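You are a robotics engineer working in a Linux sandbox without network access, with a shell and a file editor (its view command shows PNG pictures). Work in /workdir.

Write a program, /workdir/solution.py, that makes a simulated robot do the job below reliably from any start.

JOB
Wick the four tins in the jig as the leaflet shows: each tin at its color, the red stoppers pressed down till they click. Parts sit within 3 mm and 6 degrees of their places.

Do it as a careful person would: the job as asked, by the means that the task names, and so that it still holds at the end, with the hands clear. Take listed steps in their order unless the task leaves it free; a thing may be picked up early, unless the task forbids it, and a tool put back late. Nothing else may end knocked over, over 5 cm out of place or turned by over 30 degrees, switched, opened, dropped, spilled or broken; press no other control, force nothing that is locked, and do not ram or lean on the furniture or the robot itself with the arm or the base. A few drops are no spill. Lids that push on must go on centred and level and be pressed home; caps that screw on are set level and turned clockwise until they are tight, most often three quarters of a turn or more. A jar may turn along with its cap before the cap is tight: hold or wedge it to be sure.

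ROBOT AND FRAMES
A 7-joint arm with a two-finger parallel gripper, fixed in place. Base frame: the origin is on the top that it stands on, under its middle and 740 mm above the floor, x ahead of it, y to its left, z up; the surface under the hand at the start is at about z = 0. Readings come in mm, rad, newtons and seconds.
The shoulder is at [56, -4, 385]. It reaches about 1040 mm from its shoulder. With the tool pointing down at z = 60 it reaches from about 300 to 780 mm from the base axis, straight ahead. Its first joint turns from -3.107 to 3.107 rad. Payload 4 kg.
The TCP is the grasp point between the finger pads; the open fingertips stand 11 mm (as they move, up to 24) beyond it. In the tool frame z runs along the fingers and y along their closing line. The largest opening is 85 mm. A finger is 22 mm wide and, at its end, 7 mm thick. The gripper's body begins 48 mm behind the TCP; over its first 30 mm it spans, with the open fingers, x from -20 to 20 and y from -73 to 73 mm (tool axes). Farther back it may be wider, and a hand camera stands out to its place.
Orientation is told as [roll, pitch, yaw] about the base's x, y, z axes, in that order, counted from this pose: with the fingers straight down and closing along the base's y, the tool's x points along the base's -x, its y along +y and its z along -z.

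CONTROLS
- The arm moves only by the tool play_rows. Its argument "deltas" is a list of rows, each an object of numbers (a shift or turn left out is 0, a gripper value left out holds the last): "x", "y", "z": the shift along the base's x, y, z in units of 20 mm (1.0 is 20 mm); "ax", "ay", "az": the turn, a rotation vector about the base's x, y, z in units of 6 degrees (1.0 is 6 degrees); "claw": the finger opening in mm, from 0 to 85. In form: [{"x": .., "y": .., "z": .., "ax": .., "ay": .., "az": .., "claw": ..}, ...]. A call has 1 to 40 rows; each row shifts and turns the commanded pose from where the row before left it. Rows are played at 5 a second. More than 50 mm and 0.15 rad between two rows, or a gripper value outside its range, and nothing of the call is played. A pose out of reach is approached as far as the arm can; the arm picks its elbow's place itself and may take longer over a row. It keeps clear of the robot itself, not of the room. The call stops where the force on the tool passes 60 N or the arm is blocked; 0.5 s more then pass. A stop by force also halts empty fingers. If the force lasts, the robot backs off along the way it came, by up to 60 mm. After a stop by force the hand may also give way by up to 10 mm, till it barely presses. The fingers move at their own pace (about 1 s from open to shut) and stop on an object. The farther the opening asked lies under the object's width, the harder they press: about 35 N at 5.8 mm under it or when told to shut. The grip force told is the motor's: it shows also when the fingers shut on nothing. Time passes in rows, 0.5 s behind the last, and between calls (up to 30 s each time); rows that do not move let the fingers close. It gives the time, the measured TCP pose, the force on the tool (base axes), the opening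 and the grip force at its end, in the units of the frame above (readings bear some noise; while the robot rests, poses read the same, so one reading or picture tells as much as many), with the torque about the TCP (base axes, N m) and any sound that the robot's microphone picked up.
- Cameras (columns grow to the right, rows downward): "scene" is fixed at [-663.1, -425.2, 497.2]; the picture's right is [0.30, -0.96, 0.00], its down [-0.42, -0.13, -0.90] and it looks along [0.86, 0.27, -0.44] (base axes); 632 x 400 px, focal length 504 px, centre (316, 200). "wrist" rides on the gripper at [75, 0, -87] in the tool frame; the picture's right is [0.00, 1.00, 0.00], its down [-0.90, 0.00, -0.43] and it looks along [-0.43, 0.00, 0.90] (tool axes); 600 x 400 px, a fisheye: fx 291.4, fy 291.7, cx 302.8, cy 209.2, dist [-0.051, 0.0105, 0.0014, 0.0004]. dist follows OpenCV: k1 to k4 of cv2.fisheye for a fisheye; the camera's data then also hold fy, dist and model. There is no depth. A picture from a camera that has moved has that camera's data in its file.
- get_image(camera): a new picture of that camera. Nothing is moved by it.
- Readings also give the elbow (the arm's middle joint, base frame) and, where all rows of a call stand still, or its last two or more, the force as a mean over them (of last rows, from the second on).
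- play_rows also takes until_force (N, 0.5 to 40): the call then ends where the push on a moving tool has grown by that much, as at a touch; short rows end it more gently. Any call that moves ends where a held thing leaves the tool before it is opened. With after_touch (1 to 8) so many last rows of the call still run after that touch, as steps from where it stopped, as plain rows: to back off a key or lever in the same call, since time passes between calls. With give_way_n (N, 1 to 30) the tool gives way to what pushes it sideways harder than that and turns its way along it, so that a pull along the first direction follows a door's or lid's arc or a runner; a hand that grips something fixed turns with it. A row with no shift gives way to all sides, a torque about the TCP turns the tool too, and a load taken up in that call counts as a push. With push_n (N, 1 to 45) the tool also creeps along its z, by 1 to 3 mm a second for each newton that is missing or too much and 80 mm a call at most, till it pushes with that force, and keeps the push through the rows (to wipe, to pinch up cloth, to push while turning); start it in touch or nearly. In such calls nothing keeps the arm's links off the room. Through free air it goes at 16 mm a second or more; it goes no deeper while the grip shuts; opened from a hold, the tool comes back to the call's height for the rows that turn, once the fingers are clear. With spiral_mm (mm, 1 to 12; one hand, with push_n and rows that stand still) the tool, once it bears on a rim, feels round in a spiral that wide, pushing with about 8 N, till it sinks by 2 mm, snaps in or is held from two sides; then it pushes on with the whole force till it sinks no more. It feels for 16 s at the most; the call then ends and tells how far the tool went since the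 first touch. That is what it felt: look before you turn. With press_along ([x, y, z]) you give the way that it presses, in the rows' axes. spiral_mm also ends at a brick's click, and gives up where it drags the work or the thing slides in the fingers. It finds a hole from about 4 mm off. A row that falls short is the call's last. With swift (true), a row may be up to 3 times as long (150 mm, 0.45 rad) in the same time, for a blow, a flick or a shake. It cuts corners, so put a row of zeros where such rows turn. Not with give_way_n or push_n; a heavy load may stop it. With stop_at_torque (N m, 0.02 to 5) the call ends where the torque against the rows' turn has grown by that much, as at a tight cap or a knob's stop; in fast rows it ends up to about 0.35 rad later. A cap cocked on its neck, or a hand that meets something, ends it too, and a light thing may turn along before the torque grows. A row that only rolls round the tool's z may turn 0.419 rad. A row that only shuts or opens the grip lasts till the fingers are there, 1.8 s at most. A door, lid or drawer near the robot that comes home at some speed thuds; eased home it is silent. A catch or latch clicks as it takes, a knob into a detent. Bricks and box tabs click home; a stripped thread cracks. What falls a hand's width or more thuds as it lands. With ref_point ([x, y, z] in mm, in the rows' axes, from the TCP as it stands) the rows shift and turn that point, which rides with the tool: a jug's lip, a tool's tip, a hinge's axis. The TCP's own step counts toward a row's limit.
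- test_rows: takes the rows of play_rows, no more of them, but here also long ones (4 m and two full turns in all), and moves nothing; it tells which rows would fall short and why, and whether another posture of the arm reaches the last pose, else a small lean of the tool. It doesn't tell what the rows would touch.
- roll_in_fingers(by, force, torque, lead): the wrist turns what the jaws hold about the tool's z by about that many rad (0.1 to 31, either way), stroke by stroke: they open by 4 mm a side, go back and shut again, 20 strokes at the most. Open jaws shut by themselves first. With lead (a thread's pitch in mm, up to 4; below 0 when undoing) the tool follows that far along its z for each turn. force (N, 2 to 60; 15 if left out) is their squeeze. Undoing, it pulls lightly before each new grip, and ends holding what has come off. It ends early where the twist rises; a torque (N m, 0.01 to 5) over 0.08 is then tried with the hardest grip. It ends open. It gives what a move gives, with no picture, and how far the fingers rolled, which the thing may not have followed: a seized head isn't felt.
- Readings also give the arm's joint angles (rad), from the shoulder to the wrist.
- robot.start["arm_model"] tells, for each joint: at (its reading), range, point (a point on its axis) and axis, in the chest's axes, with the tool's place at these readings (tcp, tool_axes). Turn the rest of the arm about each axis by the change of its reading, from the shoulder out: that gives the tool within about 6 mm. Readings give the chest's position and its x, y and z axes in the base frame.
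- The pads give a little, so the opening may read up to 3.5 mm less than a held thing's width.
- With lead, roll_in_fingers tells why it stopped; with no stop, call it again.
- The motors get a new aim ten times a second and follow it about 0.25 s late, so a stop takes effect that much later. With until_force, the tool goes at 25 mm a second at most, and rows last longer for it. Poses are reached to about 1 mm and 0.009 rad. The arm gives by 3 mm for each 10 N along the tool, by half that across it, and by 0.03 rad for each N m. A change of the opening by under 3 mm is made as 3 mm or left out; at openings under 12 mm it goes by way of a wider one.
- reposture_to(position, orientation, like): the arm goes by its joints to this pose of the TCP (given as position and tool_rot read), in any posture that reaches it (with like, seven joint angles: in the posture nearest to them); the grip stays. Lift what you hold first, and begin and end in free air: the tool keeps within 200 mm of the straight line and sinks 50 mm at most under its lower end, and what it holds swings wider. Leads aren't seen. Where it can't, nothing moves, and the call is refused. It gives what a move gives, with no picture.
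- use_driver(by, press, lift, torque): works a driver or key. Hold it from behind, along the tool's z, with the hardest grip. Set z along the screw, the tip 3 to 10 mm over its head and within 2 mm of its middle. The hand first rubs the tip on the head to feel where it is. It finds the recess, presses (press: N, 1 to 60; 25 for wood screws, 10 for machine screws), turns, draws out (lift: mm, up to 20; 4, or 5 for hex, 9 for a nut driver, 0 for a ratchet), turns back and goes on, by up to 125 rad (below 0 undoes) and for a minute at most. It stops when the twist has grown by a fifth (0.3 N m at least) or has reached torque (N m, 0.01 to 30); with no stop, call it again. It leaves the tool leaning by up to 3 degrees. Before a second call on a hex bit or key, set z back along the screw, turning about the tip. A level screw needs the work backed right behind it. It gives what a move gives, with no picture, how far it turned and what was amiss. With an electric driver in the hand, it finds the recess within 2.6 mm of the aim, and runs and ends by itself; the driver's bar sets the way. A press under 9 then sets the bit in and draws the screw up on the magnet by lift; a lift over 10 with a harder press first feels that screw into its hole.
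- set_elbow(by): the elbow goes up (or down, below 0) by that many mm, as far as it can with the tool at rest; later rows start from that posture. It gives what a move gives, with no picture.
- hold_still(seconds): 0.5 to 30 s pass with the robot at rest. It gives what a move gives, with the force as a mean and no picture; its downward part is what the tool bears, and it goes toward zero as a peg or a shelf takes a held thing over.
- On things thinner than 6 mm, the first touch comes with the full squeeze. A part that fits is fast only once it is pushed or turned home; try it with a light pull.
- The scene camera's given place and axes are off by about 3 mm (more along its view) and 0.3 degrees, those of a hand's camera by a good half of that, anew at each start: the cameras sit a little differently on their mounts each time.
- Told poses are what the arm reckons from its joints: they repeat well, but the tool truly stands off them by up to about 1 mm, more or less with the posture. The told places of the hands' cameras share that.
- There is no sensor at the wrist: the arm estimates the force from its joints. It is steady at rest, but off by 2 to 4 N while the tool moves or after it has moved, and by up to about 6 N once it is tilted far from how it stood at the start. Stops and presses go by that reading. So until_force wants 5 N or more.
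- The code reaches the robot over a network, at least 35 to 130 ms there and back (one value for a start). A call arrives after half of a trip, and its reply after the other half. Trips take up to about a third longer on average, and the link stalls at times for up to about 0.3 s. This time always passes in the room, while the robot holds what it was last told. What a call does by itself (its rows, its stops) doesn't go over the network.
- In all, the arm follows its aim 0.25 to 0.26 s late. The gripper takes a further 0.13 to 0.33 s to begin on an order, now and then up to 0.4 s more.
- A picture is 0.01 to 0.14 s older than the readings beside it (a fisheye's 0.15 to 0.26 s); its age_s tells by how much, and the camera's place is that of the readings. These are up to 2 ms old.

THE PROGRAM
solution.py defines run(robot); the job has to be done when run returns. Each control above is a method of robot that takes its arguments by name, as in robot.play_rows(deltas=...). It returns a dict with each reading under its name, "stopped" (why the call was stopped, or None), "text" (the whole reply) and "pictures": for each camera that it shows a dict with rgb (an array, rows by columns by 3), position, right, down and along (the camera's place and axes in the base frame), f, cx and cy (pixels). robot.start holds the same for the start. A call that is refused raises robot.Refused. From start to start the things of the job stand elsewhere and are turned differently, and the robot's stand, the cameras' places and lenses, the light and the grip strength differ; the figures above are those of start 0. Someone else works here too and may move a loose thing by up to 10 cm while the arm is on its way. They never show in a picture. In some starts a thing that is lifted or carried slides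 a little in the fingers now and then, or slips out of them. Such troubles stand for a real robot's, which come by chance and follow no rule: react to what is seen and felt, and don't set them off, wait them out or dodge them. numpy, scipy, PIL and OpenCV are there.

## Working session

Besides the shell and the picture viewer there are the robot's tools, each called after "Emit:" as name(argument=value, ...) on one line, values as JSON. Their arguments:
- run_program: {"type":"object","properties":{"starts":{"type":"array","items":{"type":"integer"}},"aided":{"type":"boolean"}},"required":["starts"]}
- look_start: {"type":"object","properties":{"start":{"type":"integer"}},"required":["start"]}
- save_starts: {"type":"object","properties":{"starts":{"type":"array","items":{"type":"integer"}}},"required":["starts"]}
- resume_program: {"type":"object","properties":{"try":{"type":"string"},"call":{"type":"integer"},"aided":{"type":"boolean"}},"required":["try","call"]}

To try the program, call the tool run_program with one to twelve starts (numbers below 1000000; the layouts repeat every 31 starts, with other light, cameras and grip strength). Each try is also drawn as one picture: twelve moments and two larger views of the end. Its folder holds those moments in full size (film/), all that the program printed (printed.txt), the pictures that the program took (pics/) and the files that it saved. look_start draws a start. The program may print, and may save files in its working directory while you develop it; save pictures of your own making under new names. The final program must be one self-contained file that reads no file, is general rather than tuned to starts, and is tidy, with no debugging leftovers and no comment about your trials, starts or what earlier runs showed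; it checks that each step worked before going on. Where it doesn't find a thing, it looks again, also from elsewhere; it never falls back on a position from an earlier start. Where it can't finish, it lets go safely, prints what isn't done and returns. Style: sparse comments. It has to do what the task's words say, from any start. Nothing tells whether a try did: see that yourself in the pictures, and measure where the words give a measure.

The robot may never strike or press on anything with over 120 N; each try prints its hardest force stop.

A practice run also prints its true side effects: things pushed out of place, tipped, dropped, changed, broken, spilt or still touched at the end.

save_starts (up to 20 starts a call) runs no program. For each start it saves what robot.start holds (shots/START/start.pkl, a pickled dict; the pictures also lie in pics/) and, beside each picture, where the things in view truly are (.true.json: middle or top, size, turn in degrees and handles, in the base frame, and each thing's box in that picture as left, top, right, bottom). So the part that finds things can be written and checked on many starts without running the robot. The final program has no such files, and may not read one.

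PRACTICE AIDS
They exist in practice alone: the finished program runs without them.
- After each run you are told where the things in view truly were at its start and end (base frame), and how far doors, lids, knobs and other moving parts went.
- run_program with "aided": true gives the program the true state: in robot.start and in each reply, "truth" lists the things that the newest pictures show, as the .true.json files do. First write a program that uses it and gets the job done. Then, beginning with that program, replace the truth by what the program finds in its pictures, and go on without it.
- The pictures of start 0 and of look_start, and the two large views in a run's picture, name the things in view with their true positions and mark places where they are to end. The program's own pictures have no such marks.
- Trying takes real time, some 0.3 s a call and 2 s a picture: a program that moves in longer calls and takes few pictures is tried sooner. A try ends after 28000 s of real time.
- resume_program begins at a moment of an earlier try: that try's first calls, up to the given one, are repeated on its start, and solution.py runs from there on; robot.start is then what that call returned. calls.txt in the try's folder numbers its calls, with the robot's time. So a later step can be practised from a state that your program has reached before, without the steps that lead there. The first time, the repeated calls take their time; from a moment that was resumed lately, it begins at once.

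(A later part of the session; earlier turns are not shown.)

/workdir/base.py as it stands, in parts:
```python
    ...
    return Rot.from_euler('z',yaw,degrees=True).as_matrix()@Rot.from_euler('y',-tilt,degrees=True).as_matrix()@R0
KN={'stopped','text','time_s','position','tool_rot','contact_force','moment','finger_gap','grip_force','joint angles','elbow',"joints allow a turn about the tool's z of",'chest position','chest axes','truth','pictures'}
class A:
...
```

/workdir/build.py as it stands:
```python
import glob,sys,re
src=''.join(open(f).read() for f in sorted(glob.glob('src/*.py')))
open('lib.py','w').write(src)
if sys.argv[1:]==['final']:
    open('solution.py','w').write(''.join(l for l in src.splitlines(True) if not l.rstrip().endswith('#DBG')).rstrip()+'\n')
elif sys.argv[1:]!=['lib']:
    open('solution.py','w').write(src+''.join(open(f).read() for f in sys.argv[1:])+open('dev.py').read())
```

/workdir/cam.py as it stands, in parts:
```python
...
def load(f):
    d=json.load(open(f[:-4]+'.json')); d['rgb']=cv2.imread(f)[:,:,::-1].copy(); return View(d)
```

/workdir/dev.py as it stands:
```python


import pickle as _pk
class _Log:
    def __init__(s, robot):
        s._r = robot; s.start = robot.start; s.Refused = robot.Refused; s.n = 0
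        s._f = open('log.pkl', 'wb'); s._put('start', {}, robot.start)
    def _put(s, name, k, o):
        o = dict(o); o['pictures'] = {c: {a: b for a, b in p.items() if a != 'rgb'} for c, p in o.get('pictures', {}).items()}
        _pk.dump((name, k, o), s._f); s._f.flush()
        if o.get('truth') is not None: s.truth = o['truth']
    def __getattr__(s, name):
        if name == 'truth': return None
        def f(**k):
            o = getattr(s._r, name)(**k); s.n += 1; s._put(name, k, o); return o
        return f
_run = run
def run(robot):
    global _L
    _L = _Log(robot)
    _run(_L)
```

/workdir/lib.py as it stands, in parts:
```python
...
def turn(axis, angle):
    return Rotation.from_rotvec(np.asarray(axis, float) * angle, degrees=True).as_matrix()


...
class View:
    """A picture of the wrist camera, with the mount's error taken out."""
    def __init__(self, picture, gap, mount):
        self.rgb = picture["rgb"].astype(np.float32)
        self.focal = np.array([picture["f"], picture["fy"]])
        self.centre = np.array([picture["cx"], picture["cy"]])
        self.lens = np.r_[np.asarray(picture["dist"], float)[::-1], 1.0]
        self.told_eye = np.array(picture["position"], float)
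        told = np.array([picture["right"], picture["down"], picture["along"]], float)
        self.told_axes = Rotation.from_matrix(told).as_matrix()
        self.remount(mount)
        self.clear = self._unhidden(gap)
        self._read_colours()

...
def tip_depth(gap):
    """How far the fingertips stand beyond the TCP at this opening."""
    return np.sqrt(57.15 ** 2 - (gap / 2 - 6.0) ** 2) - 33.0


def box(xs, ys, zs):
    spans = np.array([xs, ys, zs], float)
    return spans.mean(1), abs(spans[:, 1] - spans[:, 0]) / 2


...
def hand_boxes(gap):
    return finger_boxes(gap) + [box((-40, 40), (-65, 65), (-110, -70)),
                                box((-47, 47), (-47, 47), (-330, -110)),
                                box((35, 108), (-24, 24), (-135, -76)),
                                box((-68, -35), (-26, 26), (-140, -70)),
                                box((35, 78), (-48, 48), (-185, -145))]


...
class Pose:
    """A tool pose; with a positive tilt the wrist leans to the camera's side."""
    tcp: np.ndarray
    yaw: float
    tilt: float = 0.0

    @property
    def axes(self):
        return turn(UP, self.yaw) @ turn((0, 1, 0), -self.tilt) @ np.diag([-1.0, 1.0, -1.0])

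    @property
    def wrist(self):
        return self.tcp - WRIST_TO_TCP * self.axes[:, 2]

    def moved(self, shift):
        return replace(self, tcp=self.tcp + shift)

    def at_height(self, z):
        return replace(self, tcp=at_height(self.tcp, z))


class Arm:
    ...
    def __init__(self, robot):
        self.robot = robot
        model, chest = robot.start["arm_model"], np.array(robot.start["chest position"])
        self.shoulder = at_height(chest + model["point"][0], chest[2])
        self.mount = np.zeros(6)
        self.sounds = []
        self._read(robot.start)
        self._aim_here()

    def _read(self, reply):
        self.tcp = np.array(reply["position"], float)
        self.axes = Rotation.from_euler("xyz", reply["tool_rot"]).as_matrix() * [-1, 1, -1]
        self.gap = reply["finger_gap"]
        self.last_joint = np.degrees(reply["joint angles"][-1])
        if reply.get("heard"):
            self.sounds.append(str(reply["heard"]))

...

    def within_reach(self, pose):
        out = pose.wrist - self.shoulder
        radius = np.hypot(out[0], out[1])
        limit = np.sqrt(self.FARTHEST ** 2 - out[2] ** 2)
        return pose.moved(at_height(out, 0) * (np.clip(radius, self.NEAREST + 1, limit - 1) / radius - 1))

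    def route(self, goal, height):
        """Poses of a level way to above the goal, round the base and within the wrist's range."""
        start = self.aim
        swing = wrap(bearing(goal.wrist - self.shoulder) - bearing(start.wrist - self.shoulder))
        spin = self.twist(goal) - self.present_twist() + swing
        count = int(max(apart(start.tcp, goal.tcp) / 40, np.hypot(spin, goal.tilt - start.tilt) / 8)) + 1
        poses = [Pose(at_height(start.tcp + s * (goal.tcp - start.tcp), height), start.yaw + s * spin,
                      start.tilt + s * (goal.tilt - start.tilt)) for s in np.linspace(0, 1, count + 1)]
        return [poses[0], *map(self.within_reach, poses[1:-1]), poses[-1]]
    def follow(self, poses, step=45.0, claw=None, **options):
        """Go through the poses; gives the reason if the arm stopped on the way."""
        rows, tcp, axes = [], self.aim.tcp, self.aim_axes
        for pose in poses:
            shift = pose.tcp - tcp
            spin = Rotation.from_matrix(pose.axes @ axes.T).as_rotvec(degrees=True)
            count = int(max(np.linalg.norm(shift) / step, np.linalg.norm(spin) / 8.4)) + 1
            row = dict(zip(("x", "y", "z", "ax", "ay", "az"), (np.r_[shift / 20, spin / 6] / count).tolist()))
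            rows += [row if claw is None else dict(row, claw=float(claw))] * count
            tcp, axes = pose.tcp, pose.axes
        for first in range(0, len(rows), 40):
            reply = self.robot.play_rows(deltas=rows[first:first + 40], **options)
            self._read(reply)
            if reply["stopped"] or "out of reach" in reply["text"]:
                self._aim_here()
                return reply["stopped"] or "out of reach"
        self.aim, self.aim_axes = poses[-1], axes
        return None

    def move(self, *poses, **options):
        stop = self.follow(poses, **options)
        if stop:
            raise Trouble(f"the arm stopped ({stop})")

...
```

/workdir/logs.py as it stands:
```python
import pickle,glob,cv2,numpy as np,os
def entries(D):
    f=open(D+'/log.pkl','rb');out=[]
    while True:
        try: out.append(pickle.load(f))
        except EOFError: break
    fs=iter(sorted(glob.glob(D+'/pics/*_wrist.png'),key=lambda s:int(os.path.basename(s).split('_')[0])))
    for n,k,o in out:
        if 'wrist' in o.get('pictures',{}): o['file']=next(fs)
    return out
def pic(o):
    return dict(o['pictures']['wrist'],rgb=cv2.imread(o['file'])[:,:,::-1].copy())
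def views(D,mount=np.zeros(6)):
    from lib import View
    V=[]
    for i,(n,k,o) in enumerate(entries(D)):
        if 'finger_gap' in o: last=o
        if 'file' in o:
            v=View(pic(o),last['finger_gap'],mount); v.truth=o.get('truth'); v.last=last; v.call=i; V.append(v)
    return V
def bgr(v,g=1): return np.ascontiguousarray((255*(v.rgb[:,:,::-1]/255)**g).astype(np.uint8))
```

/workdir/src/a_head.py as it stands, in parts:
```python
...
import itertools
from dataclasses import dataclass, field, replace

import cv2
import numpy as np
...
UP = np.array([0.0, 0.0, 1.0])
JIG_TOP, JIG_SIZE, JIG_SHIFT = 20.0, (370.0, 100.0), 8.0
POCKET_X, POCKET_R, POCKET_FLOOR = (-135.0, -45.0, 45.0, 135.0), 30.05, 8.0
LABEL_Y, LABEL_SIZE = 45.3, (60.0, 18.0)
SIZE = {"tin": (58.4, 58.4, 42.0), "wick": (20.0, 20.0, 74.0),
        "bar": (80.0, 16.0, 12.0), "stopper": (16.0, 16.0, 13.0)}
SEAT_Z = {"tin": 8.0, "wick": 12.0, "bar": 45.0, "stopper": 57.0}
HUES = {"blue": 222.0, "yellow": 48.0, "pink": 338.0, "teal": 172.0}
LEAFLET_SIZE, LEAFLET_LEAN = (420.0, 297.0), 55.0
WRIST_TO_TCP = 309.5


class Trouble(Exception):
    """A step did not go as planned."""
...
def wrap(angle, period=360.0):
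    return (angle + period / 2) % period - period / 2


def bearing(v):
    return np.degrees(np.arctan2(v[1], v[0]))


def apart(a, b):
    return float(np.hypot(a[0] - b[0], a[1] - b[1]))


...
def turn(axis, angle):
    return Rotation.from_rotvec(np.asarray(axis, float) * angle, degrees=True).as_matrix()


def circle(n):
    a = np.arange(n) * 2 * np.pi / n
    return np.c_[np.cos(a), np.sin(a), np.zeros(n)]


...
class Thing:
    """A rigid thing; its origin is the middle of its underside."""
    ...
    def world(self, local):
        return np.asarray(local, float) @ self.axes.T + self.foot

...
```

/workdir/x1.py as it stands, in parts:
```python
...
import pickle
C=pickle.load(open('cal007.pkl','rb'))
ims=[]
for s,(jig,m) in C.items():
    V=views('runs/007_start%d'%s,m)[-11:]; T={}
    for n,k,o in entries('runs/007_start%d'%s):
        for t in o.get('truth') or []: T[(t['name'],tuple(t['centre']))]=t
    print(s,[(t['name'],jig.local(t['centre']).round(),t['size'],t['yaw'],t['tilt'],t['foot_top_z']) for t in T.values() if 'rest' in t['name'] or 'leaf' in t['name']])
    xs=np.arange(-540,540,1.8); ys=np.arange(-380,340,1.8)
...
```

View /workdir/v/a.png

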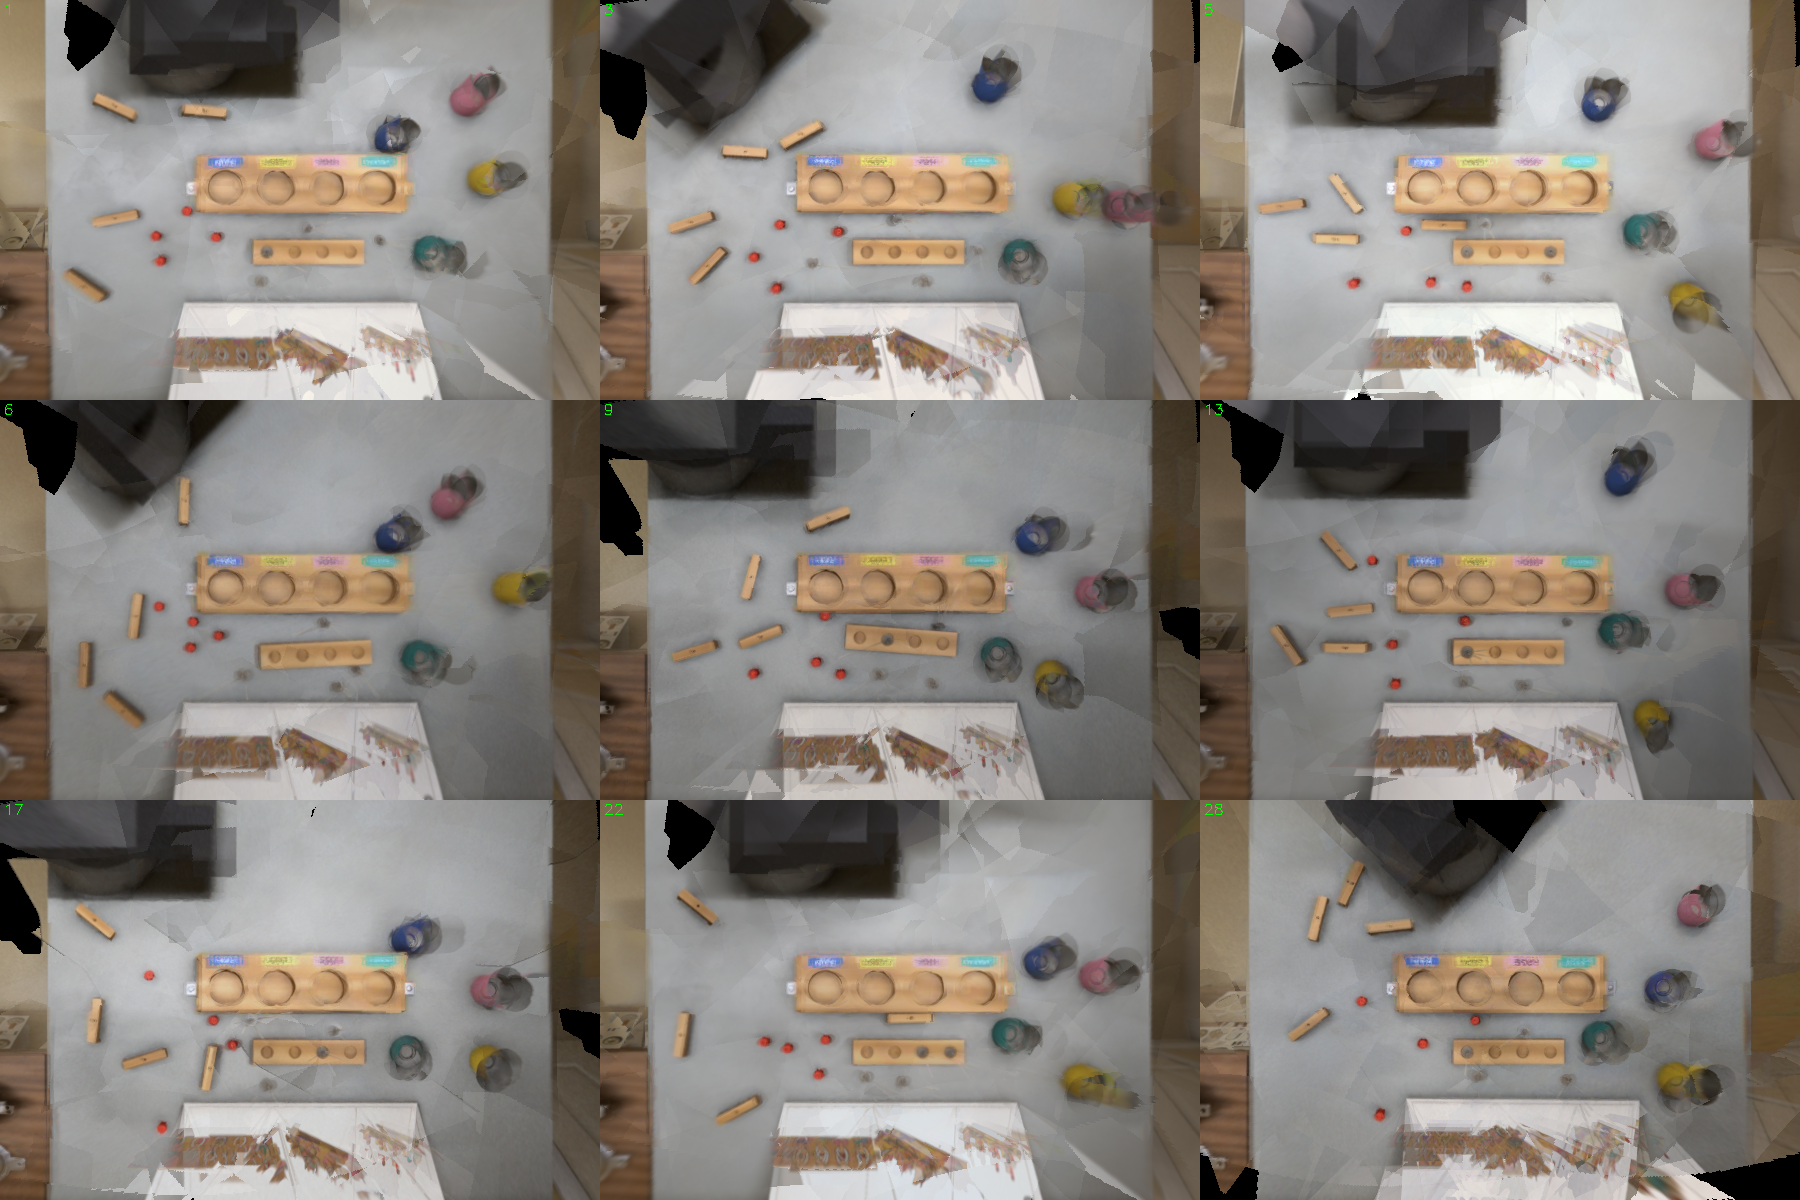

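```bash
cd /workdir
python3 - <<'E'
import re
p='src/a_head.py'; s=open(p).read()
s=s.replace('''SIZE = {"tin": (58.4, 58.4, 42.0), "wick": (20.0, 20.0, 74.0),
        "bar": (80.0, 16.0, 12.0), "stopper": (16.0, 16.0, 13.0)}''','''SIZE = {"tin": (58.4, 58.4, 42.0), "wick": (20.0, 20.0, 74.0), "bar": (80.0, 16.0, 12.0),
        "stopper": (16.0, 16.0, 13.0), "rest": (200.0, 44.0, 7.0), "leaflet": (420.0, 300.0, 0.0)}''')
s=s.replace('LEAFLET_SIZE, LEAFLET_LEAN = (420.0, 297.0), 55.0','LEAFLET_LEAN = 60.0')
open(p,'w').write(s)
E
cat > src/g_arm.py <<'E'
@dataclass(eq=False)
class Pose:
    """A tool pose; with a positive tilt the wrist leans to the camera's side."""
    tcp: np.ndarray
    yaw: float
    tilt: float = 0.0

    @cached_property
    def axes(self):
        return turn(UP, self.yaw) @ turn((0, 1, 0), -self.tilt) * [-1, 1, -1]

    @property
    def wrist(self):
        return self.tcp - WRIST_TO_TCP * self.axes[:, 2]

    def moved(self, shift):
        return replace(self, tcp=self.tcp + shift)

    def at_height(self, z):
        return replace(self, tcp=at_height(self.tcp, z))

    def in_hand(self, thing):
        return replace(thing, foot=(thing.foot - self.tcp) @ self.axes, axes=self.axes.T @ thing.axes)

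    def in_room(self, held):
        return replace(held, foot=self.tcp + self.axes @ held.foot, axes=self.axes @ held.axes)


class Arm:
    UPPER, LOWER, NEAREST, FARTHEST = 420.8, 314.4, 252.0, 718.0

    def __init__(self, robot):
        self.robot = robot
        model, chest = robot.start["arm_model"], np.array(robot.start["chest position"])
        self.shoulder = at_height(chest + model["point"][0], chest[2])
        self.mount = np.zeros(6)
        self.sounds = []
        self._read(robot.start)
        self._aim_here()

    def _read(self, reply):
        self.tcp = np.array(reply["position"], float)
        self.axes = Rotation.from_euler("xyz", reply["tool_rot"]).as_matrix() * [-1, 1, -1]
        self.gap = reply["finger_gap"]
        self.force = np.array(reply["contact_force"], float)
        self.last_joint = np.degrees(reply["joint angles"][-1])
        if reply.get("heard"):
            self.sounds.append(str(reply["heard"]))

    def _aim_here(self):
        tilt = np.degrees(np.arctan2(-self.axes[2, 0], -self.axes[2, 2]))
        self.aim, self.aim_axes = Pose(self.tcp, bearing(self.axes[:, 1]) - 90, tilt), self.axes

    def joints(self, pose):
        """The joint angles that keep the elbow over the line from shoulder to wrist."""
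        out = pose.wrist - self.shoulder
        cosine = (out @ out - self.UPPER ** 2 - self.LOWER ** 2) / (2 * self.UPPER * self.LOWER)
        elbow = np.arccos(np.clip(cosine, -1, 1))
        base = np.arctan2(out[1], out[0])
        shoulder = (np.arctan2(np.hypot(out[0], out[1]), out[2])
                    - np.arctan2(self.LOWER * np.sin(elbow), self.UPPER + self.LOWER * np.cos(elbow)))
        hand = Rotation.from_euler("ZY", [base, shoulder + elbow]).as_matrix().T @ pose.axes
        roll = wrap(np.arctan2(hand[1, 2], hand[0, 2]), np.pi)
        bend = np.arctan2(hand[0, 2] * np.cos(roll) + hand[1, 2] * np.sin(roll), hand[2, 2])
        spin = np.arctan2(hand[1, 0] - hand[0, 1], hand[0, 0] + hand[1, 1]) - roll
        return np.degrees([base, shoulder, 0, elbow, -roll, bend, wrap(np.pi - spin, 2 * np.pi)])

    def reaches(self, *poses):
        """Whether the arm can go through these poses without unwinding its wrist."""
        if any(apart(p.wrist, self.shoulder) < self.NEAREST
               or np.linalg.norm(p.wrist - self.shoulder) > self.FARTHEST for p in poses):
            return False
        wrist = np.array([self.joints(p)[4:] for p in poses])
        return bool((abs(wrist) < (85, 110, 160)).all() and np.ptp(wrist, axis=0).max() < 50)

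    def nearest_reachable(self, pose):
        for change in sorted(range(-180, 180, 10), key=abs):
            turned = replace(pose, yaw=pose.yaw + change)
            out = turned.wrist - self.shoulder
            radius = np.hypot(out[0], out[1])
            allowed = np.clip(radius, self.NEAREST + 8, np.sqrt(self.FARTHEST ** 2 - out[2] ** 2) - 1)
            turned = turned.moved(at_height(out, 0) * (allowed / radius - 1))
            if self.reaches(turned):
                return turned
        raise Trouble("the arm cannot get there")

    def follow(self, poses, step=45.0, **options):
        """Go straight through the poses; gives the reason if the arm stopped on the way."""
        rows, tcp, axes = [], self.aim.tcp, self.aim_axes
        for pose in poses:
            shift = pose.tcp - tcp
            spin = Rotation.from_matrix(pose.axes @ axes.T).as_rotvec(degrees=True)
            count = int(max(np.linalg.norm(shift) / step, np.linalg.norm(spin) / 8)) + 1
            amounts = np.r_[shift / 20, spin / 6] / count
            rows += [dict(zip(("x", "y", "z", "ax", "ay", "az"), amounts.tolist()))] * count
            tcp, axes = pose.tcp, pose.axes
        for first in range(0, len(rows), 40):
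            reply = self.robot.play_rows(deltas=rows[first:first + 40], **options)
            self._read(reply)
            if reply["stopped"] or "out of reach" in reply["text"]:
                self._aim_here()
                return reply["stopped"] or "out of reach"
        self.aim, self.aim_axes = poses[-1], axes
        return None

    def move(self, *poses, **options):
        stop = self.follow(poses, **options)
        if stop:
            raise Trouble(f"the arm stopped ({stop})")

    def rise(self, z):
        if self.aim.tcp[2] < z - 1:
            self.move(self.aim.at_height(z), step=30)

    def travel(self, goal, height=TRAVEL_Z):
        """Go up, swing over to above the goal in a clean posture, and come down to it."""
        self.rise(height)
        above = goal.at_height(max(height, goal.tcp[2]))
        try:
            reply = self.robot.reposture_to(
                position=above.tcp.tolist(), like=np.radians(self.joints(above)).tolist(),
                orientation=Rotation.from_matrix(above.axes * [-1, 1, -1]).as_euler("xyz").tolist())
        except self.robot.Refused as refusal:
            raise Trouble(f"the arm cannot get there ({refusal})") from None
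        self._read(reply)
        self._aim_here()
        if reply["stopped"]:
            raise Trouble(f"the arm stopped ({reply['stopped']})")
        if goal.tcp[2] < height:
            self.move(goal, step=30)

    def set_claw(self, opening):
        self._read(self.robot.play_rows(deltas=[{"claw": float(opening)}]))

    def look(self):
        self._read(self.robot.hold_still(seconds=0.5))
        return View(self.robot.get_image(camera="wrist")["pictures"]["wrist"], self.gap, self.mount)


E
cat > src/h_plan.py <<'E'
# Height of the grip on a thing, how far behind the fingertips it lies, width there, and squeeze.
GRIPS = {"tin": (33.0, 10.0, 58.1, 3.1), "wick": (64.0, 9.0, 2.4, 2.4),
         "bar": (8.5, 5.0, 16.0, 5.0), "stopper": (8.0, 4.5, 16.0, 16.0)}
ROOMY, TIGHT = 8.0, 1.2


@dataclass(eq=False)
class Grip:
    pose: Pose
    width: float
    opening: float
    cost: float


def sheet(xs, ys, z, step):
    spans = [np.linspace(a, b, int((b - a) / step) + 2) for a, b in (xs, ys)]
    return np.array([[x, y, z] for x, y in itertools.product(*spans)])


def tube(radius, heights, count):
    return np.vstack([circle(count) * radius + UP * z for z in heights])


@cache
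def skin(kind):
    """Points over the parts of a thing that the hand could meet."""
    if kind == "stand":
        return np.vstack([sheet((-88, 120), (-128, 220), 100, 8),
                          tube(52, range(100, 450, 12), 24) + [60, 0, 0],
                          tube(27, range(100, 450, 12), 12) + [-57, 175, 0]])
    if kind == "jig":
        half = np.array(JIG_SIZE) / 2
        top = sheet((-half[0], half[0]), (JIG_SHIFT - half[1], JIG_SHIFT + half[1]), JIG_TOP, 4)
        solid = np.hypot(top[:, :1] - POCKET_X, top[:, 1:2]).min(1) > POCKET_R
        tab = sheet((half[0], half[0] + 22), (-12, 12), 6, 4)
        return np.vstack([top[solid], tab, tab * [-1, 1, 1]])
    length, width, height = SIZE[kind]
    if kind == "wick":
        return np.vstack([tube(length / 2, [1], 16), tube(1.5, np.linspace(0, height, 20), 4)])
    if kind in ("tin", "stopper"):
        return tube(length / 2, np.linspace(0, height, int(height / 5) + 1), int(length))
    return np.vstack([sheet((-length / 2, length / 2), (-width / 2, width / 2), z, 3 + width / 80)
                      for z in {0.0, height}])


def clearance(pose, width, opening, obstacles):
    """The least room round the hand while its fingers go between two openings."""
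    tip = tip_depth(width)
    sweep = box((-11, 11), (-opening / 2 - 7.5, opening / 2 + 7.5), (tip - 38, tip))
    middles, halves = (np.array(part) for part in zip(sweep, *hand_boxes(opening)))
    body = middles[:, 2] < -48
    halves = halves + 2.0 * body[:, None]
    lowest = pose.tcp[2] + middles @ pose.axes[2] - halves @ abs(pose.axes[2])
    local = (obstacles - pose.tcp) @ pose.axes
    local = local[(abs(local - [20, 0, -150]) < [100, 90, 185]).all(1)]
    outside = (abs(local[:, None] - middles) - halves).max(2)
    return min(outside.min(initial=ROOMY), lowest[body].min())


def grips_on(thing):
    """Ways to take a thing so that a turn about the closing line sets it upright."""
    height, depth, width, _ = GRIPS[thing.kind]
    upright = thing.lean < 8
    if thing.kind == "bar":
        ways = [(thing.yaw + k, SIZE["bar"][0], 3.0) for k in (90, 270)]
        if abs(thing.axes[2, 1]) < 0.4:
            ways += [(thing.yaw + k, width, 0.0) for k in (0, 180)]
    elif upright:
        ways = [(yaw, width, 0.0) for yaw in np.arange(0, 360, 7.5)]
    else:
        ways = [(bearing(thing.axes[:, 2]) + k, width, 0.0) for k in (0, 180)]
    point = thing.world(UP * height) if upright or thing.kind == "wick" else thing.middle
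    floor = max(0.0, thing.world(skin(thing.kind))[:, 2].min())
    grips = []
    for (yaw, across, cost), tilt, offset in itertools.product(ways, range(-52, 53, 4), (0, -4, 4)):
        pose, tip = Pose(point, yaw, tilt), tip_depth(across)
        axes = pose.axes
        shift = -axes @ [offset, 0, tip - depth]
        corner = point[2] + shift[2] + tip * axes[2, 2] - 11 * abs(axes[2, 0])
        pose = pose.moved(shift + UP * max(0.0, floor + 2.2 - corner))
        cost += 0.12 * abs(tilt) + 0.5 * abs(offset)
        grips.append(Grip(pose, across, np.clip(across + 13, 22, 85), cost))
        if 10 < across < 70:
            grips.append(Grip(pose, across, across + 7, cost + 2))
    return sorted(grips, key=lambda grip: grip.cost)


def pose_to_set(held, seat, yaw):
    """The tool pose that stands the held thing upright on its seat."""
    pose = Pose(seat.foot, yaw, np.degrees(np.arctan2(-held.axes[0, 2], -held.axes[2, 2])))
    if held.kind == "bar":
        pose = replace(pose, yaw=yaw + wrap(seat.yaw - pose.in_room(held).yaw, 180))
    return pose.moved(-pose.axes @ held.foot)


def carry_height(pose, held):
    """The TCP height at which the held thing passes over everything on the table."""
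    lowest = pose.in_room(held).world(skin(held.kind))[:, 2].min()
    return max(TRAVEL_Z, pose.tcp[2] - lowest + CARRY_Z)


def plan_setting(arm, held, width, seat, obstacles, last_joint):
    """The best pose to set a held thing down, and its cost."""
    best = None, np.inf
    for yaw in np.arange(0, 360, 180 if held.kind == "bar" else 15):
        pose = pose_to_set(held, seat, seat.yaw + yaw)
        if abs(pose.tilt) < 60 and arm.reaches(pose, pose.at_height(carry_height(pose, held))):
            room = clearance(pose, width, min(85, max(width + 9, 16)), obstacles)
            cost = ROOMY - room + 0.04 * abs(pose.tilt) + 0.004 * abs(arm.joints(pose)[6] - last_joint)
            if room > TIGHT and cost < best[1]:
                best = pose, cost
    return best


def plan_grip(arm, thing, seat, obstacles, seat_obstacles, failed=()):
    """The best grip that both takes the thing and can set it on the seat."""
    best, settings = None, {}
    for grip in grips_on(thing):
        if best and grip.cost >= best.cost:
            break
        pose = grip.pose
        held = pose.in_hand(thing)
        if any(apart(pose.tcp, p.tcp) < 20 and np.linalg.norm(pose.axes - p.axes) < 0.2 for p in failed):
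            continue
        if not arm.reaches(pose, pose.at_height(carry_height(pose, held))):
            continue
        room = clearance(pose, grip.width, grip.opening, obstacles)
        if room < TIGHT:
            continue
        key = pose.tilt, grip.width, round(held.axes[0, 2], 1)
        if key not in settings:
            settings[key] = plan_setting(arm, held, grip.width, seat, seat_obstacles, 0)[1]
        cost = grip.cost + ROOMY - room + settings[key] + 0.004 * abs(arm.joints(pose)[6])
        if cost < (best.cost if best else np.inf):
            best = replace(grip, cost=cost)
    return best


E
python3 - <<'E'
p='/workdir/src/a_head.py'; s=open(p).read()
s=s.replace("from dataclasses import dataclass, field, replace\n","from dataclasses import dataclass, field, replace\nfrom functools import cache, cached_property\n")
s=s.replace("WRIST_TO_TCP = 309.5\n","WRIST_TO_TCP = 309.5\nTRAVEL_Z, CARRY_Z = 165.0, 135.0\n")
open(p,'w').write(s)
E
cat > x_plan.py <<'E'
from logs import *; from lib import *
import pickle,time,sys
C=pickle.load(open('cal007.pkl','rb'))
class R: pass
def thing_of(t):
    k=t['name'].split()[-1]
    return Thing(k,np.array([*t['centre'][:2],max(0,t['foot_top_z'][0])]),turn(UP,t['yaw']),t['name'].split()[0])
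for s,(jig,m) in C.items():
    E=entries('runs/007_start%d'%s); r=R(); r.start=E[0][2]; arm=Arm(r)
    if s==1: print(arm.joints(arm.aim).round(),np.degrees(r.start['joint angles']).round())
    T={}
    for n,k,o in E:
        for t in o.get('truth') or []: T[(t['name'],tuple(t['centre']))]=t
    P=[thing_of(t) for t in T.values() if t['name'].split()[-1] in GRIPS]
    fixed=[jig,Thing('stand',np.zeros(3)),Thing('rest',jig.world([15,-115,0]),jig.axes),Thing('leaflet',jig.world([0,-207-75,130]),jig.axes@turn((1,0,0),-60))]
    done=[];out=[];t0=time.time()
    for kind in GRIPS:
        for k,th in enumerate(sorted([p for p in P if p.kind==kind],key=lambda p:list(HUES).index(p.colour) if kind=='tin' else 0)):
            P.remove(th); seat=Thing(kind,jig.world([POCKET_X[k],0,SEAT_Z[kind]]),turn(UP,jig.yaw+90))
            ob=np.vstack([o.world(skin(o.kind)) for o in fixed+P+done]); ob2=np.vstack([o.world(skin(o.kind)) for o in fixed+P+done if apart(o.foot,seat.foot)>5])
            g=plan_grip(arm,th,seat,ob,ob2); done.append(seat)
            out.append(kind[0]+(':NONE' if g is None else ':t%d o%d c%.1f'%(g.pose.tilt,g.opening,clearance(g.pose,g.width,g.opening,ob)) if g.cost>.6 else ''))
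    print(s,round(time.time()-t0),out)
E
python3 build.py lib; python3 x_plan.py
```

```text
[83. 24.  0. 99. -0. 57. 97.] [77. 24. -9. 98.  4. 57. 93.]
1 2 ['t:t4 o71 c8.0', 't', 't', 't', 'w:t4 o22 c8.0', 'w', 'w', 'w', 'b:t32 o85 c8.0', 'b', 'b', 'b:NONE', 's:t4 o29 c8.0', 's:t0 o29 c7.1', 's', 's']
3 2 ['t', 't', 't:t-8 o71 c8.0', 't', 'w', 'w', 'w', 'w', 'b:t28 o29 c7.0', 'b', 'b', 'b:NONE', 's:t0 o29 c7.4', 's', 's', 's']
5 5 ['t:t16 o71 c8.0', 't:t4 o71 c8.0', 't', 't', 'w:t12 o22 c8.0', 'w:t4 o22 c8.0', 'w', 'w', 'b:t24 o29 c8.0', 'b:t4 o85 c3.1', 'b', 'b', 's:t12 o29 c8.0', 's:t20 o29 c7.5', 's:t0 o29 c8.0', 's']
6 2 ['t', 't', 't', 't', 'w', 'w', 'w', 'w', 'b:t32 o29 c6.4', 'b', 'b:t0 o29 c8.0', 'b:t0 o29 c6.8', 's', 's', 's', 's']
9 10 ['t', 't:t-8 o71 c8.0', 't:t-8 o71 c8.0', 't', 'w:t12 o22 c7.6', 'w', 'w', 'w', 'b:t40 o29 c8.0', 'b', 'b', 'b:t8 o29 c8.0', 's:t8 o29 c2.8', 's', 's', 's']
13 3 ['t', 't', 't', 't', 'w', 'w', 'w', 'w', 'b', 'b', 'b:t28 o29 c8.0', 'b', 's:t12 o29 c7.5', 's:t16 o29 c8.0', 's', 's']
17 5 ['t', 't:t16 o71 c8.0', 't:t-8 o71 c8.0', 't', 'w', 'w', 'w', 'w', 'b', 'b:t36 o29 c6.0', 'b', 'b', 's', 's:t8 o29 c8.0', 's:t16 o29 c7.3', 's:t20 o29 c8.0']
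22 3 ['t:t4 o71 c8.0', 't', 't', 't', 'w:t4 o22 c8.0', 'w', 'w', 'w', 'b:t16 o85 c5.1', 'b', 'b:t28 o85 c8.0', 'b', 's:t4 o29 c8.0', 's', 's', 's']
28 10 ['t:t4 o71 c8.0', 't:t4 o71 c8.0', 't', 't', 'w:t4 o22 c8.0', 'w:t4 o22 c8.0', 'w', 'w', 'b:t20 o29 c8.0', 'b:t4 o29 c8.0', 'b:t20 o29 c8.0', 'b', 's:t12 o29 c6.8', 's:t4 o29 c8.0', 's', 's:t32 o29 c3.4']
```

```bash
cd /workdir && cat >> x_plan.py <<'E'
E
sed -e 's/^for s,(jig,m) in C.items():/for s,(jig,m) in list(C.items())[:2]:/' -e 's/^    print(s,round.*//' x_plan.py > x2.py; cat >> x2.py <<'E'
            if g is None:
                print(s,th.foot,th.yaw)
                for gr in grips_on(th):
                    p=gr.pose;h=p.in_hand(th)
                    if abs(h.foot[0])<20 and arm.reaches(p) and gr.opening!=23 and abs(gr.cost-.12*abs(p.tilt))%3<.1:
                        st=plan_setting(arm,h,gr.width,seat,ob2,0)
                        print('  ',round(p.yaw),p.tilt,gr.width,round(apart(p.wrist,arm.shoulder)),arm.joints(p).round(),arm.joints(p.at_height(170))[4:].round(),round(clearance(p,gr.width,gr.opening,ob),1),round(clearance(p,gr.width,gr.opening,skin('stand')),1),round(st[1],1))
E
python3 x2.py
```

```text
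[83. 24.  0. 99. -0. 57. 97.] [77. 24. -9. 98.  4. 57. 93.]
1 [146.  37.   0.] -95.0
   -95 40 16.0 269 [ 67.  66.   0. 136.  34.  20. -19.] [17. 43.  1.] -20.2 -20.2 1.7
   -95 44 16.0 285 [ 68.  67.   0. 132.  27.  26. -13.] [16. 46.  1.] -20.9 -20.9 1.8
   -95 48 16.0 300 [ 69.  69.   0. 128.  23.  32.  -9.] [15. 50.  1.] -21.9 -21.9 2.0
   -95 52 16.0 314 [ 70.  71.   0. 124.  20.  37.  -7.] [15. 54.  1.] -18.0 -18.0 2.2
   -5 -32 80.0 255 [   5.   64.    0.  139.  -32.   10. -157.] [ -9.  39. 178.] -4.3 -4.3 6.2
   175 32 80.0 255 [  5.  64.   0. 139. -32.  10.  23.] [-9. 39. -2.] -5.3 8.0 1.3
   175 36 80.0 273 [  4.  65.   0. 135. -20.  17.  11.] [-8. 42. -2.] -5.3 8.0 1.5
   175 40 80.0 290 [  4.  66.   0. 132. -15.  23.   7.] [-8. 46. -1.] -10.2 5.2 1.7
   175 44 80.0 306 [  3.  68.   0. 128. -12.  29.   5.] [-8. 50. -1.] -16.4 -4.0 1.8
   175 48 80.0 321 [  3.  70.   0. 124. -10.  35.   3.] [-7. 54. -1.] -22.9 -13.2 2.0
   175 52 80.0 336 [  3.  72.   0. 120.  -9.  40.   2.] [-7. 57. -1.] -26.0 -22.3 2.1
3 [176. -63.   0.] -138.0
   -138 36 16.0 268 [ 14.  63.   0. 137.  52.  20. -28.] [24. 41.  4.] -10.4 8.0 1.6
   42 -36 16.0 268 [ 14.  63.   0. 137.  52.  20. 152.] [  24.   41. -176.] 8.0 8.0 2.0
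   -138 40 16.0 284 [ 16.  65.   0. 133.  42.  25. -19.] [24. 45.  3.] -10.4 8.0 1.7
   -138 44 16.0 299 [ 17.  67.   0. 129.  35.  30. -13.] [23. 49.  3.] -11.0 4.0 1.9
   -138 48 16.0 314 [ 19.  69.   0. 126.  31.  35. -10.] [22. 52.  2.] -17.1 -5.7 2.0
   -48 -24 80.0 257 [ -38.   60.    0.  140.  -45.    6. -145.] [ -7.  36. 176.] 2.2 2.2 inf
   132 24 80.0 257 [-38.  60.   0. 140. -45.   6.  35.] [-7. 36. -4.] 2.2 2.2 inf
   -138 52 16.0 328 [ 20.  71.   0. 122.  28.  40.  -8.] [21. 56.  2.] -24.2 -15.4 2.1
   132 32 80.0 296 [-39.  61.   0. 132. -14.  19.   6.] [-6. 45. -3.] 7.5 7.5 inf
   132 36 80.0 314 [-40.  63.   0. 128. -11.  25.   4.] [-6. 49. -2.] 8.0 8.0 inf
   132 40 80.0 331 [-40.  64.   0. 124.  -9.  31.   2.] [-6. 53. -2.] 5.2 5.2 inf
   132 44 80.0 348 [-41.  66.   0. 121.  -8.  37.   1.] [-6. 57. -2.] -4.0 -4.0 inf
   132 48 80.0 363 [-41.  68.   0. 117.  -8.  43.   1.] [-6. 60. -2.] -13.2 -13.2 inf
   132 52 80.0 377 [-41.  71.   0. 113.  -7.  48.   1.] [-6. 64. -2.] -22.3 -22.3 inf
```

```bash
cd /workdir && python3 - <<'E'
p='src/h_plan.py'; s=open(p).read()
a=s.index('def grips_on'); b=s.index('def carry_height')
s=s[:a]+'''def grips_on(thing):
    """Ways to take a thing so that a turn about the closing line sets it upright, best first."""
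    height, depth, width, _ = GRIPS[thing.kind]
    upright = thing.lean < 8
    if thing.kind == "bar":
        yaws = [thing.yaw, thing.yaw + 180] if abs(thing.axes[2, 1]) < 0.4 else []
        ways = list(itertools.product(yaws, (0, -15, 15), (0, -22, 22), [width], (13, 7)))
        ways += itertools.product((thing.yaw + 90, thing.yaw - 90), (0, -6, 6), (0, -4, 4), [80.0], [13])
    else:
        yaws = np.arange(0, 360, 7.5) if upright else bearing(thing.axes[:, 2]) + np.array([0, 180])
        ways = itertools.product(yaws, [0], (0, -4, 4), [width], (20,) if width < 5 else (13, 7))
    point = thing.world(UP * height) if upright or thing.kind == "wick" else thing.middle
    floor = max(0.0, thing.world(skin(thing.kind))[:, 2].min())
    options = [(0.12 * abs(tilt) + 0.3 * abs(skew) + np.sqrt(abs(offset)) + 3 * (across > 70) + 2 * (play < 10),
                tilt, yaw, skew, offset, across, play)
               for (yaw, skew, offset, across, play), tilt in itertools.product(ways, range(-52, 53, 4))]
    for cost, tilt, yaw, skew, offset, across, play in sorted(options):
        pose, tip = Pose(point, yaw + skew, tilt), tip_depth(across)
        shift = -pose.axes @ [offset, -offset * np.sin(np.radians(skew)), tip - depth]
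        corner = point[2] + shift[2] + tip * pose.axes[2, 2] - 11 * abs(pose.axes[2, 0])
        pose = pose.moved(shift + UP * max(0.0, floor + 2.2 - corner))
        held = replace(pose, yaw=yaw).in_hand(thing)
        yield Grip(pose, held, across, min(85.0, across + play + 0.45 * abs(skew)), cost)


def pose_to_set(held, seat, yaw):
    """The tool pose that stands the held thing upright on its seat."""
    pose = Pose(seat.foot, yaw, np.degrees(np.arctan2(-held.axes[0, 2], -held.axes[2, 2])))
    if seat.kind == "bar":
        pose = replace(pose, yaw=yaw + wrap(seat.yaw - pose.in_room(held).yaw, 180))
    return pose.moved(-pose.axes @ held.foot)


'''+s[b:]
s=s.replace("    pose: Pose\n    width","    pose: Pose\n    held: Thing\n    width")
s=s.replace('180 if held.kind == "bar" else 15','180 if seat.kind == "bar" else 15')
s=s.replace("        pose = grip.pose\n        held = pose.in_hand(thing)\n","        pose, held = grip.pose, grip.held\n")
s=s.replace("key = pose.tilt, grip.width, round(held.axes[0, 2], 1)","key = grip.width, round(held.axes[0, 2], 2), round(held.foot[0] / 10)")
s=s.replace("clearance(pose, width, min(85, max(width + 9, 16)), obstacles)","clearance(pose, width, release_opening(width), obstacles)")
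s=s.replace("def plan_setting",'''def release_opening(width):
    return min(85.0, width + 12)


def plan_setting''')
open(p,'w').write(s)
p='src/a_head.py'; s=open(p).read()
s=s.replace("    return Rotation.from_rotvec(np.asarray(axis, float) * angle, degrees=True).as_matrix()","    return cv2.Rodrigues(np.asarray(axis, float) * np.radians(angle))[0]")
open(p,'w').write(s)
p='src/g_arm.py'; s=open(p).read()
a=s.index('    def nearest_reachable'); b=s.index('    def follow')
s=s[:a]+'''    def within_reach(self, pose):
        out = pose.wrist - self.shoulder
        radius = np.hypot(out[0], out[1])
        allowed = np.clip(radius, self.NEAREST + 1, np.sqrt(self.FARTHEST ** 2 - out[2] ** 2) - 1)
        return pose.moved(at_height(out, 0) * (allowed / radius - 1))

    def nearest_reachable(self, pose):
        for change in sorted(range(-180, 180, 10), key=abs):
            turned = self.within_reach(replace(pose, yaw=pose.yaw + change))
            if self.reaches(turned):
                return turned
        raise Trouble("the arm cannot get there")

'''+s[b:]
open(p,'w').write(s)
E
python3 build.py lib; python3 - <<'E'
import sys; sys.path.insert(0,'/workdir')
from lib import *
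b=Thing('bar',np.array([400,0,0.]),turn(UP,10))
for g in grips_on(b):
    if g.pose.tilt==0 and g.width==16 and g.opening>30 and abs(g.pose.yaw)<90: print(g.pose.yaw,g.pose.tcp.round(1),g.held.foot.round(1))
E
python3 x_plan.py
```

```text
-5.0 [400.    0.   27.6] [ 0.   0.  27.6]
25.0 [400.    0.   27.6] [ 0.   0.  27.6]
-5.0 [378.6   7.6  27.6] [-19.8 -11.2  27.6]
-5.0 [421.4  -7.6  27.6] [19.8 11.2 27.6]
25.0 [382.5 -14.5  27.6] [-19.8  11.2  27.6]
25.0 [417.5  14.5  27.6] [ 19.8 -11.2  27.6]
[83. 24.  0. 99. -0. 57. 97.] [77. 24. -9. 98.  4. 57. 93.]
1 1 ['t:t4 o71 c8.0', 't', 't', 't', 'w:t4 o22 c8.0', 'w', 'w', 'w', 'b:t32 o85 c8.0', 'b', 'b', 'b:t32 o85 c2.9', 's:t4 o29 c8.0', 's:t0 o29 c7.1', 's', 's']
3 1 ['t', 't', 't:t-8 o71 c8.0', 't', 'w', 'w', 'w', 'w', 'b:t28 o29 c7.0', 'b', 'b', 'b:t40 o35 c6.7', 's:t0 o29 c7.4', 's', 's', 's']
5 4 ['t:t16 o71 c8.0', 't:t4 o71 c8.0', 't', 't', 'w:t12 o22 c8.0', 'w:t4 o22 c8.0', 'w', 'w', 'b:t24 o29 c8.0', 'b:t4 o85 c3.1', 'b', 'b', 's:t12 o29 c8.0', 's:t20 o29 c7.5', 's:t0 o29 c8.0', 's']
6 1 ['t', 't', 't', 't', 'w', 'w', 'w', 'w', 'b:t32 o29 c6.4', 'b', 'b:t0 o29 c8.0', 'b:t0 o29 c6.8', 's', 's', 's', 's']
9 8 ['t', 't:t-8 o71 c8.0', 't:t-8 o71 c8.0', 't', 'w:t12 o22 c7.6', 'w', 'w', 'w', 'b:t40 o29 c8.0', 'b', 'b', 'b:t8 o29 c8.0', 's:t8 o29 c2.8', 's', 's', 's']
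13 2 ['t', 't', 't', 't', 'w', 'w', 'w', 'w', 'b', 'b', 'b:t28 o29 c8.0', 'b', 's:t12 o29 c7.5', 's:t16 o29 c8.0', 's', 's']
17 4 ['t', 't:t16 o71 c8.0', 't:t-8 o71 c8.0', 't', 'w', 'w', 'w', 'w', 'b', 'b:t36 o29 c6.0', 'b', 'b', 's', 's:t8 o29 c8.0', 's:t16 o29 c7.3', 's:t20 o29 c8.0']
22 2 ['t:t4 o71 c8.0', 't', 't', 't', 'w:t4 o22 c8.0', 'w', 'w', 'w', 'b:t16 o85 c5.1', 'b', 'b:t28 o85 c8.0', 'b', 's:t4 o29 c8.0', 's', 's', 's']
28 8 ['t:t4 o71 c8.0', 't:t4 o71 c8.0', 't', 't', 'w:t4 o22 c8.0', 'w:t4 o22 c8.0', 'w', 'w', 'b:t20 o29 c8.0', 'b:t4 o29 c8.0', 'b:t20 o29 c8.0', 'b', 's:t12 o29 c6.8', 's:t4 o29 c8.0', 's', 's:t32 o29 c3.4']
```

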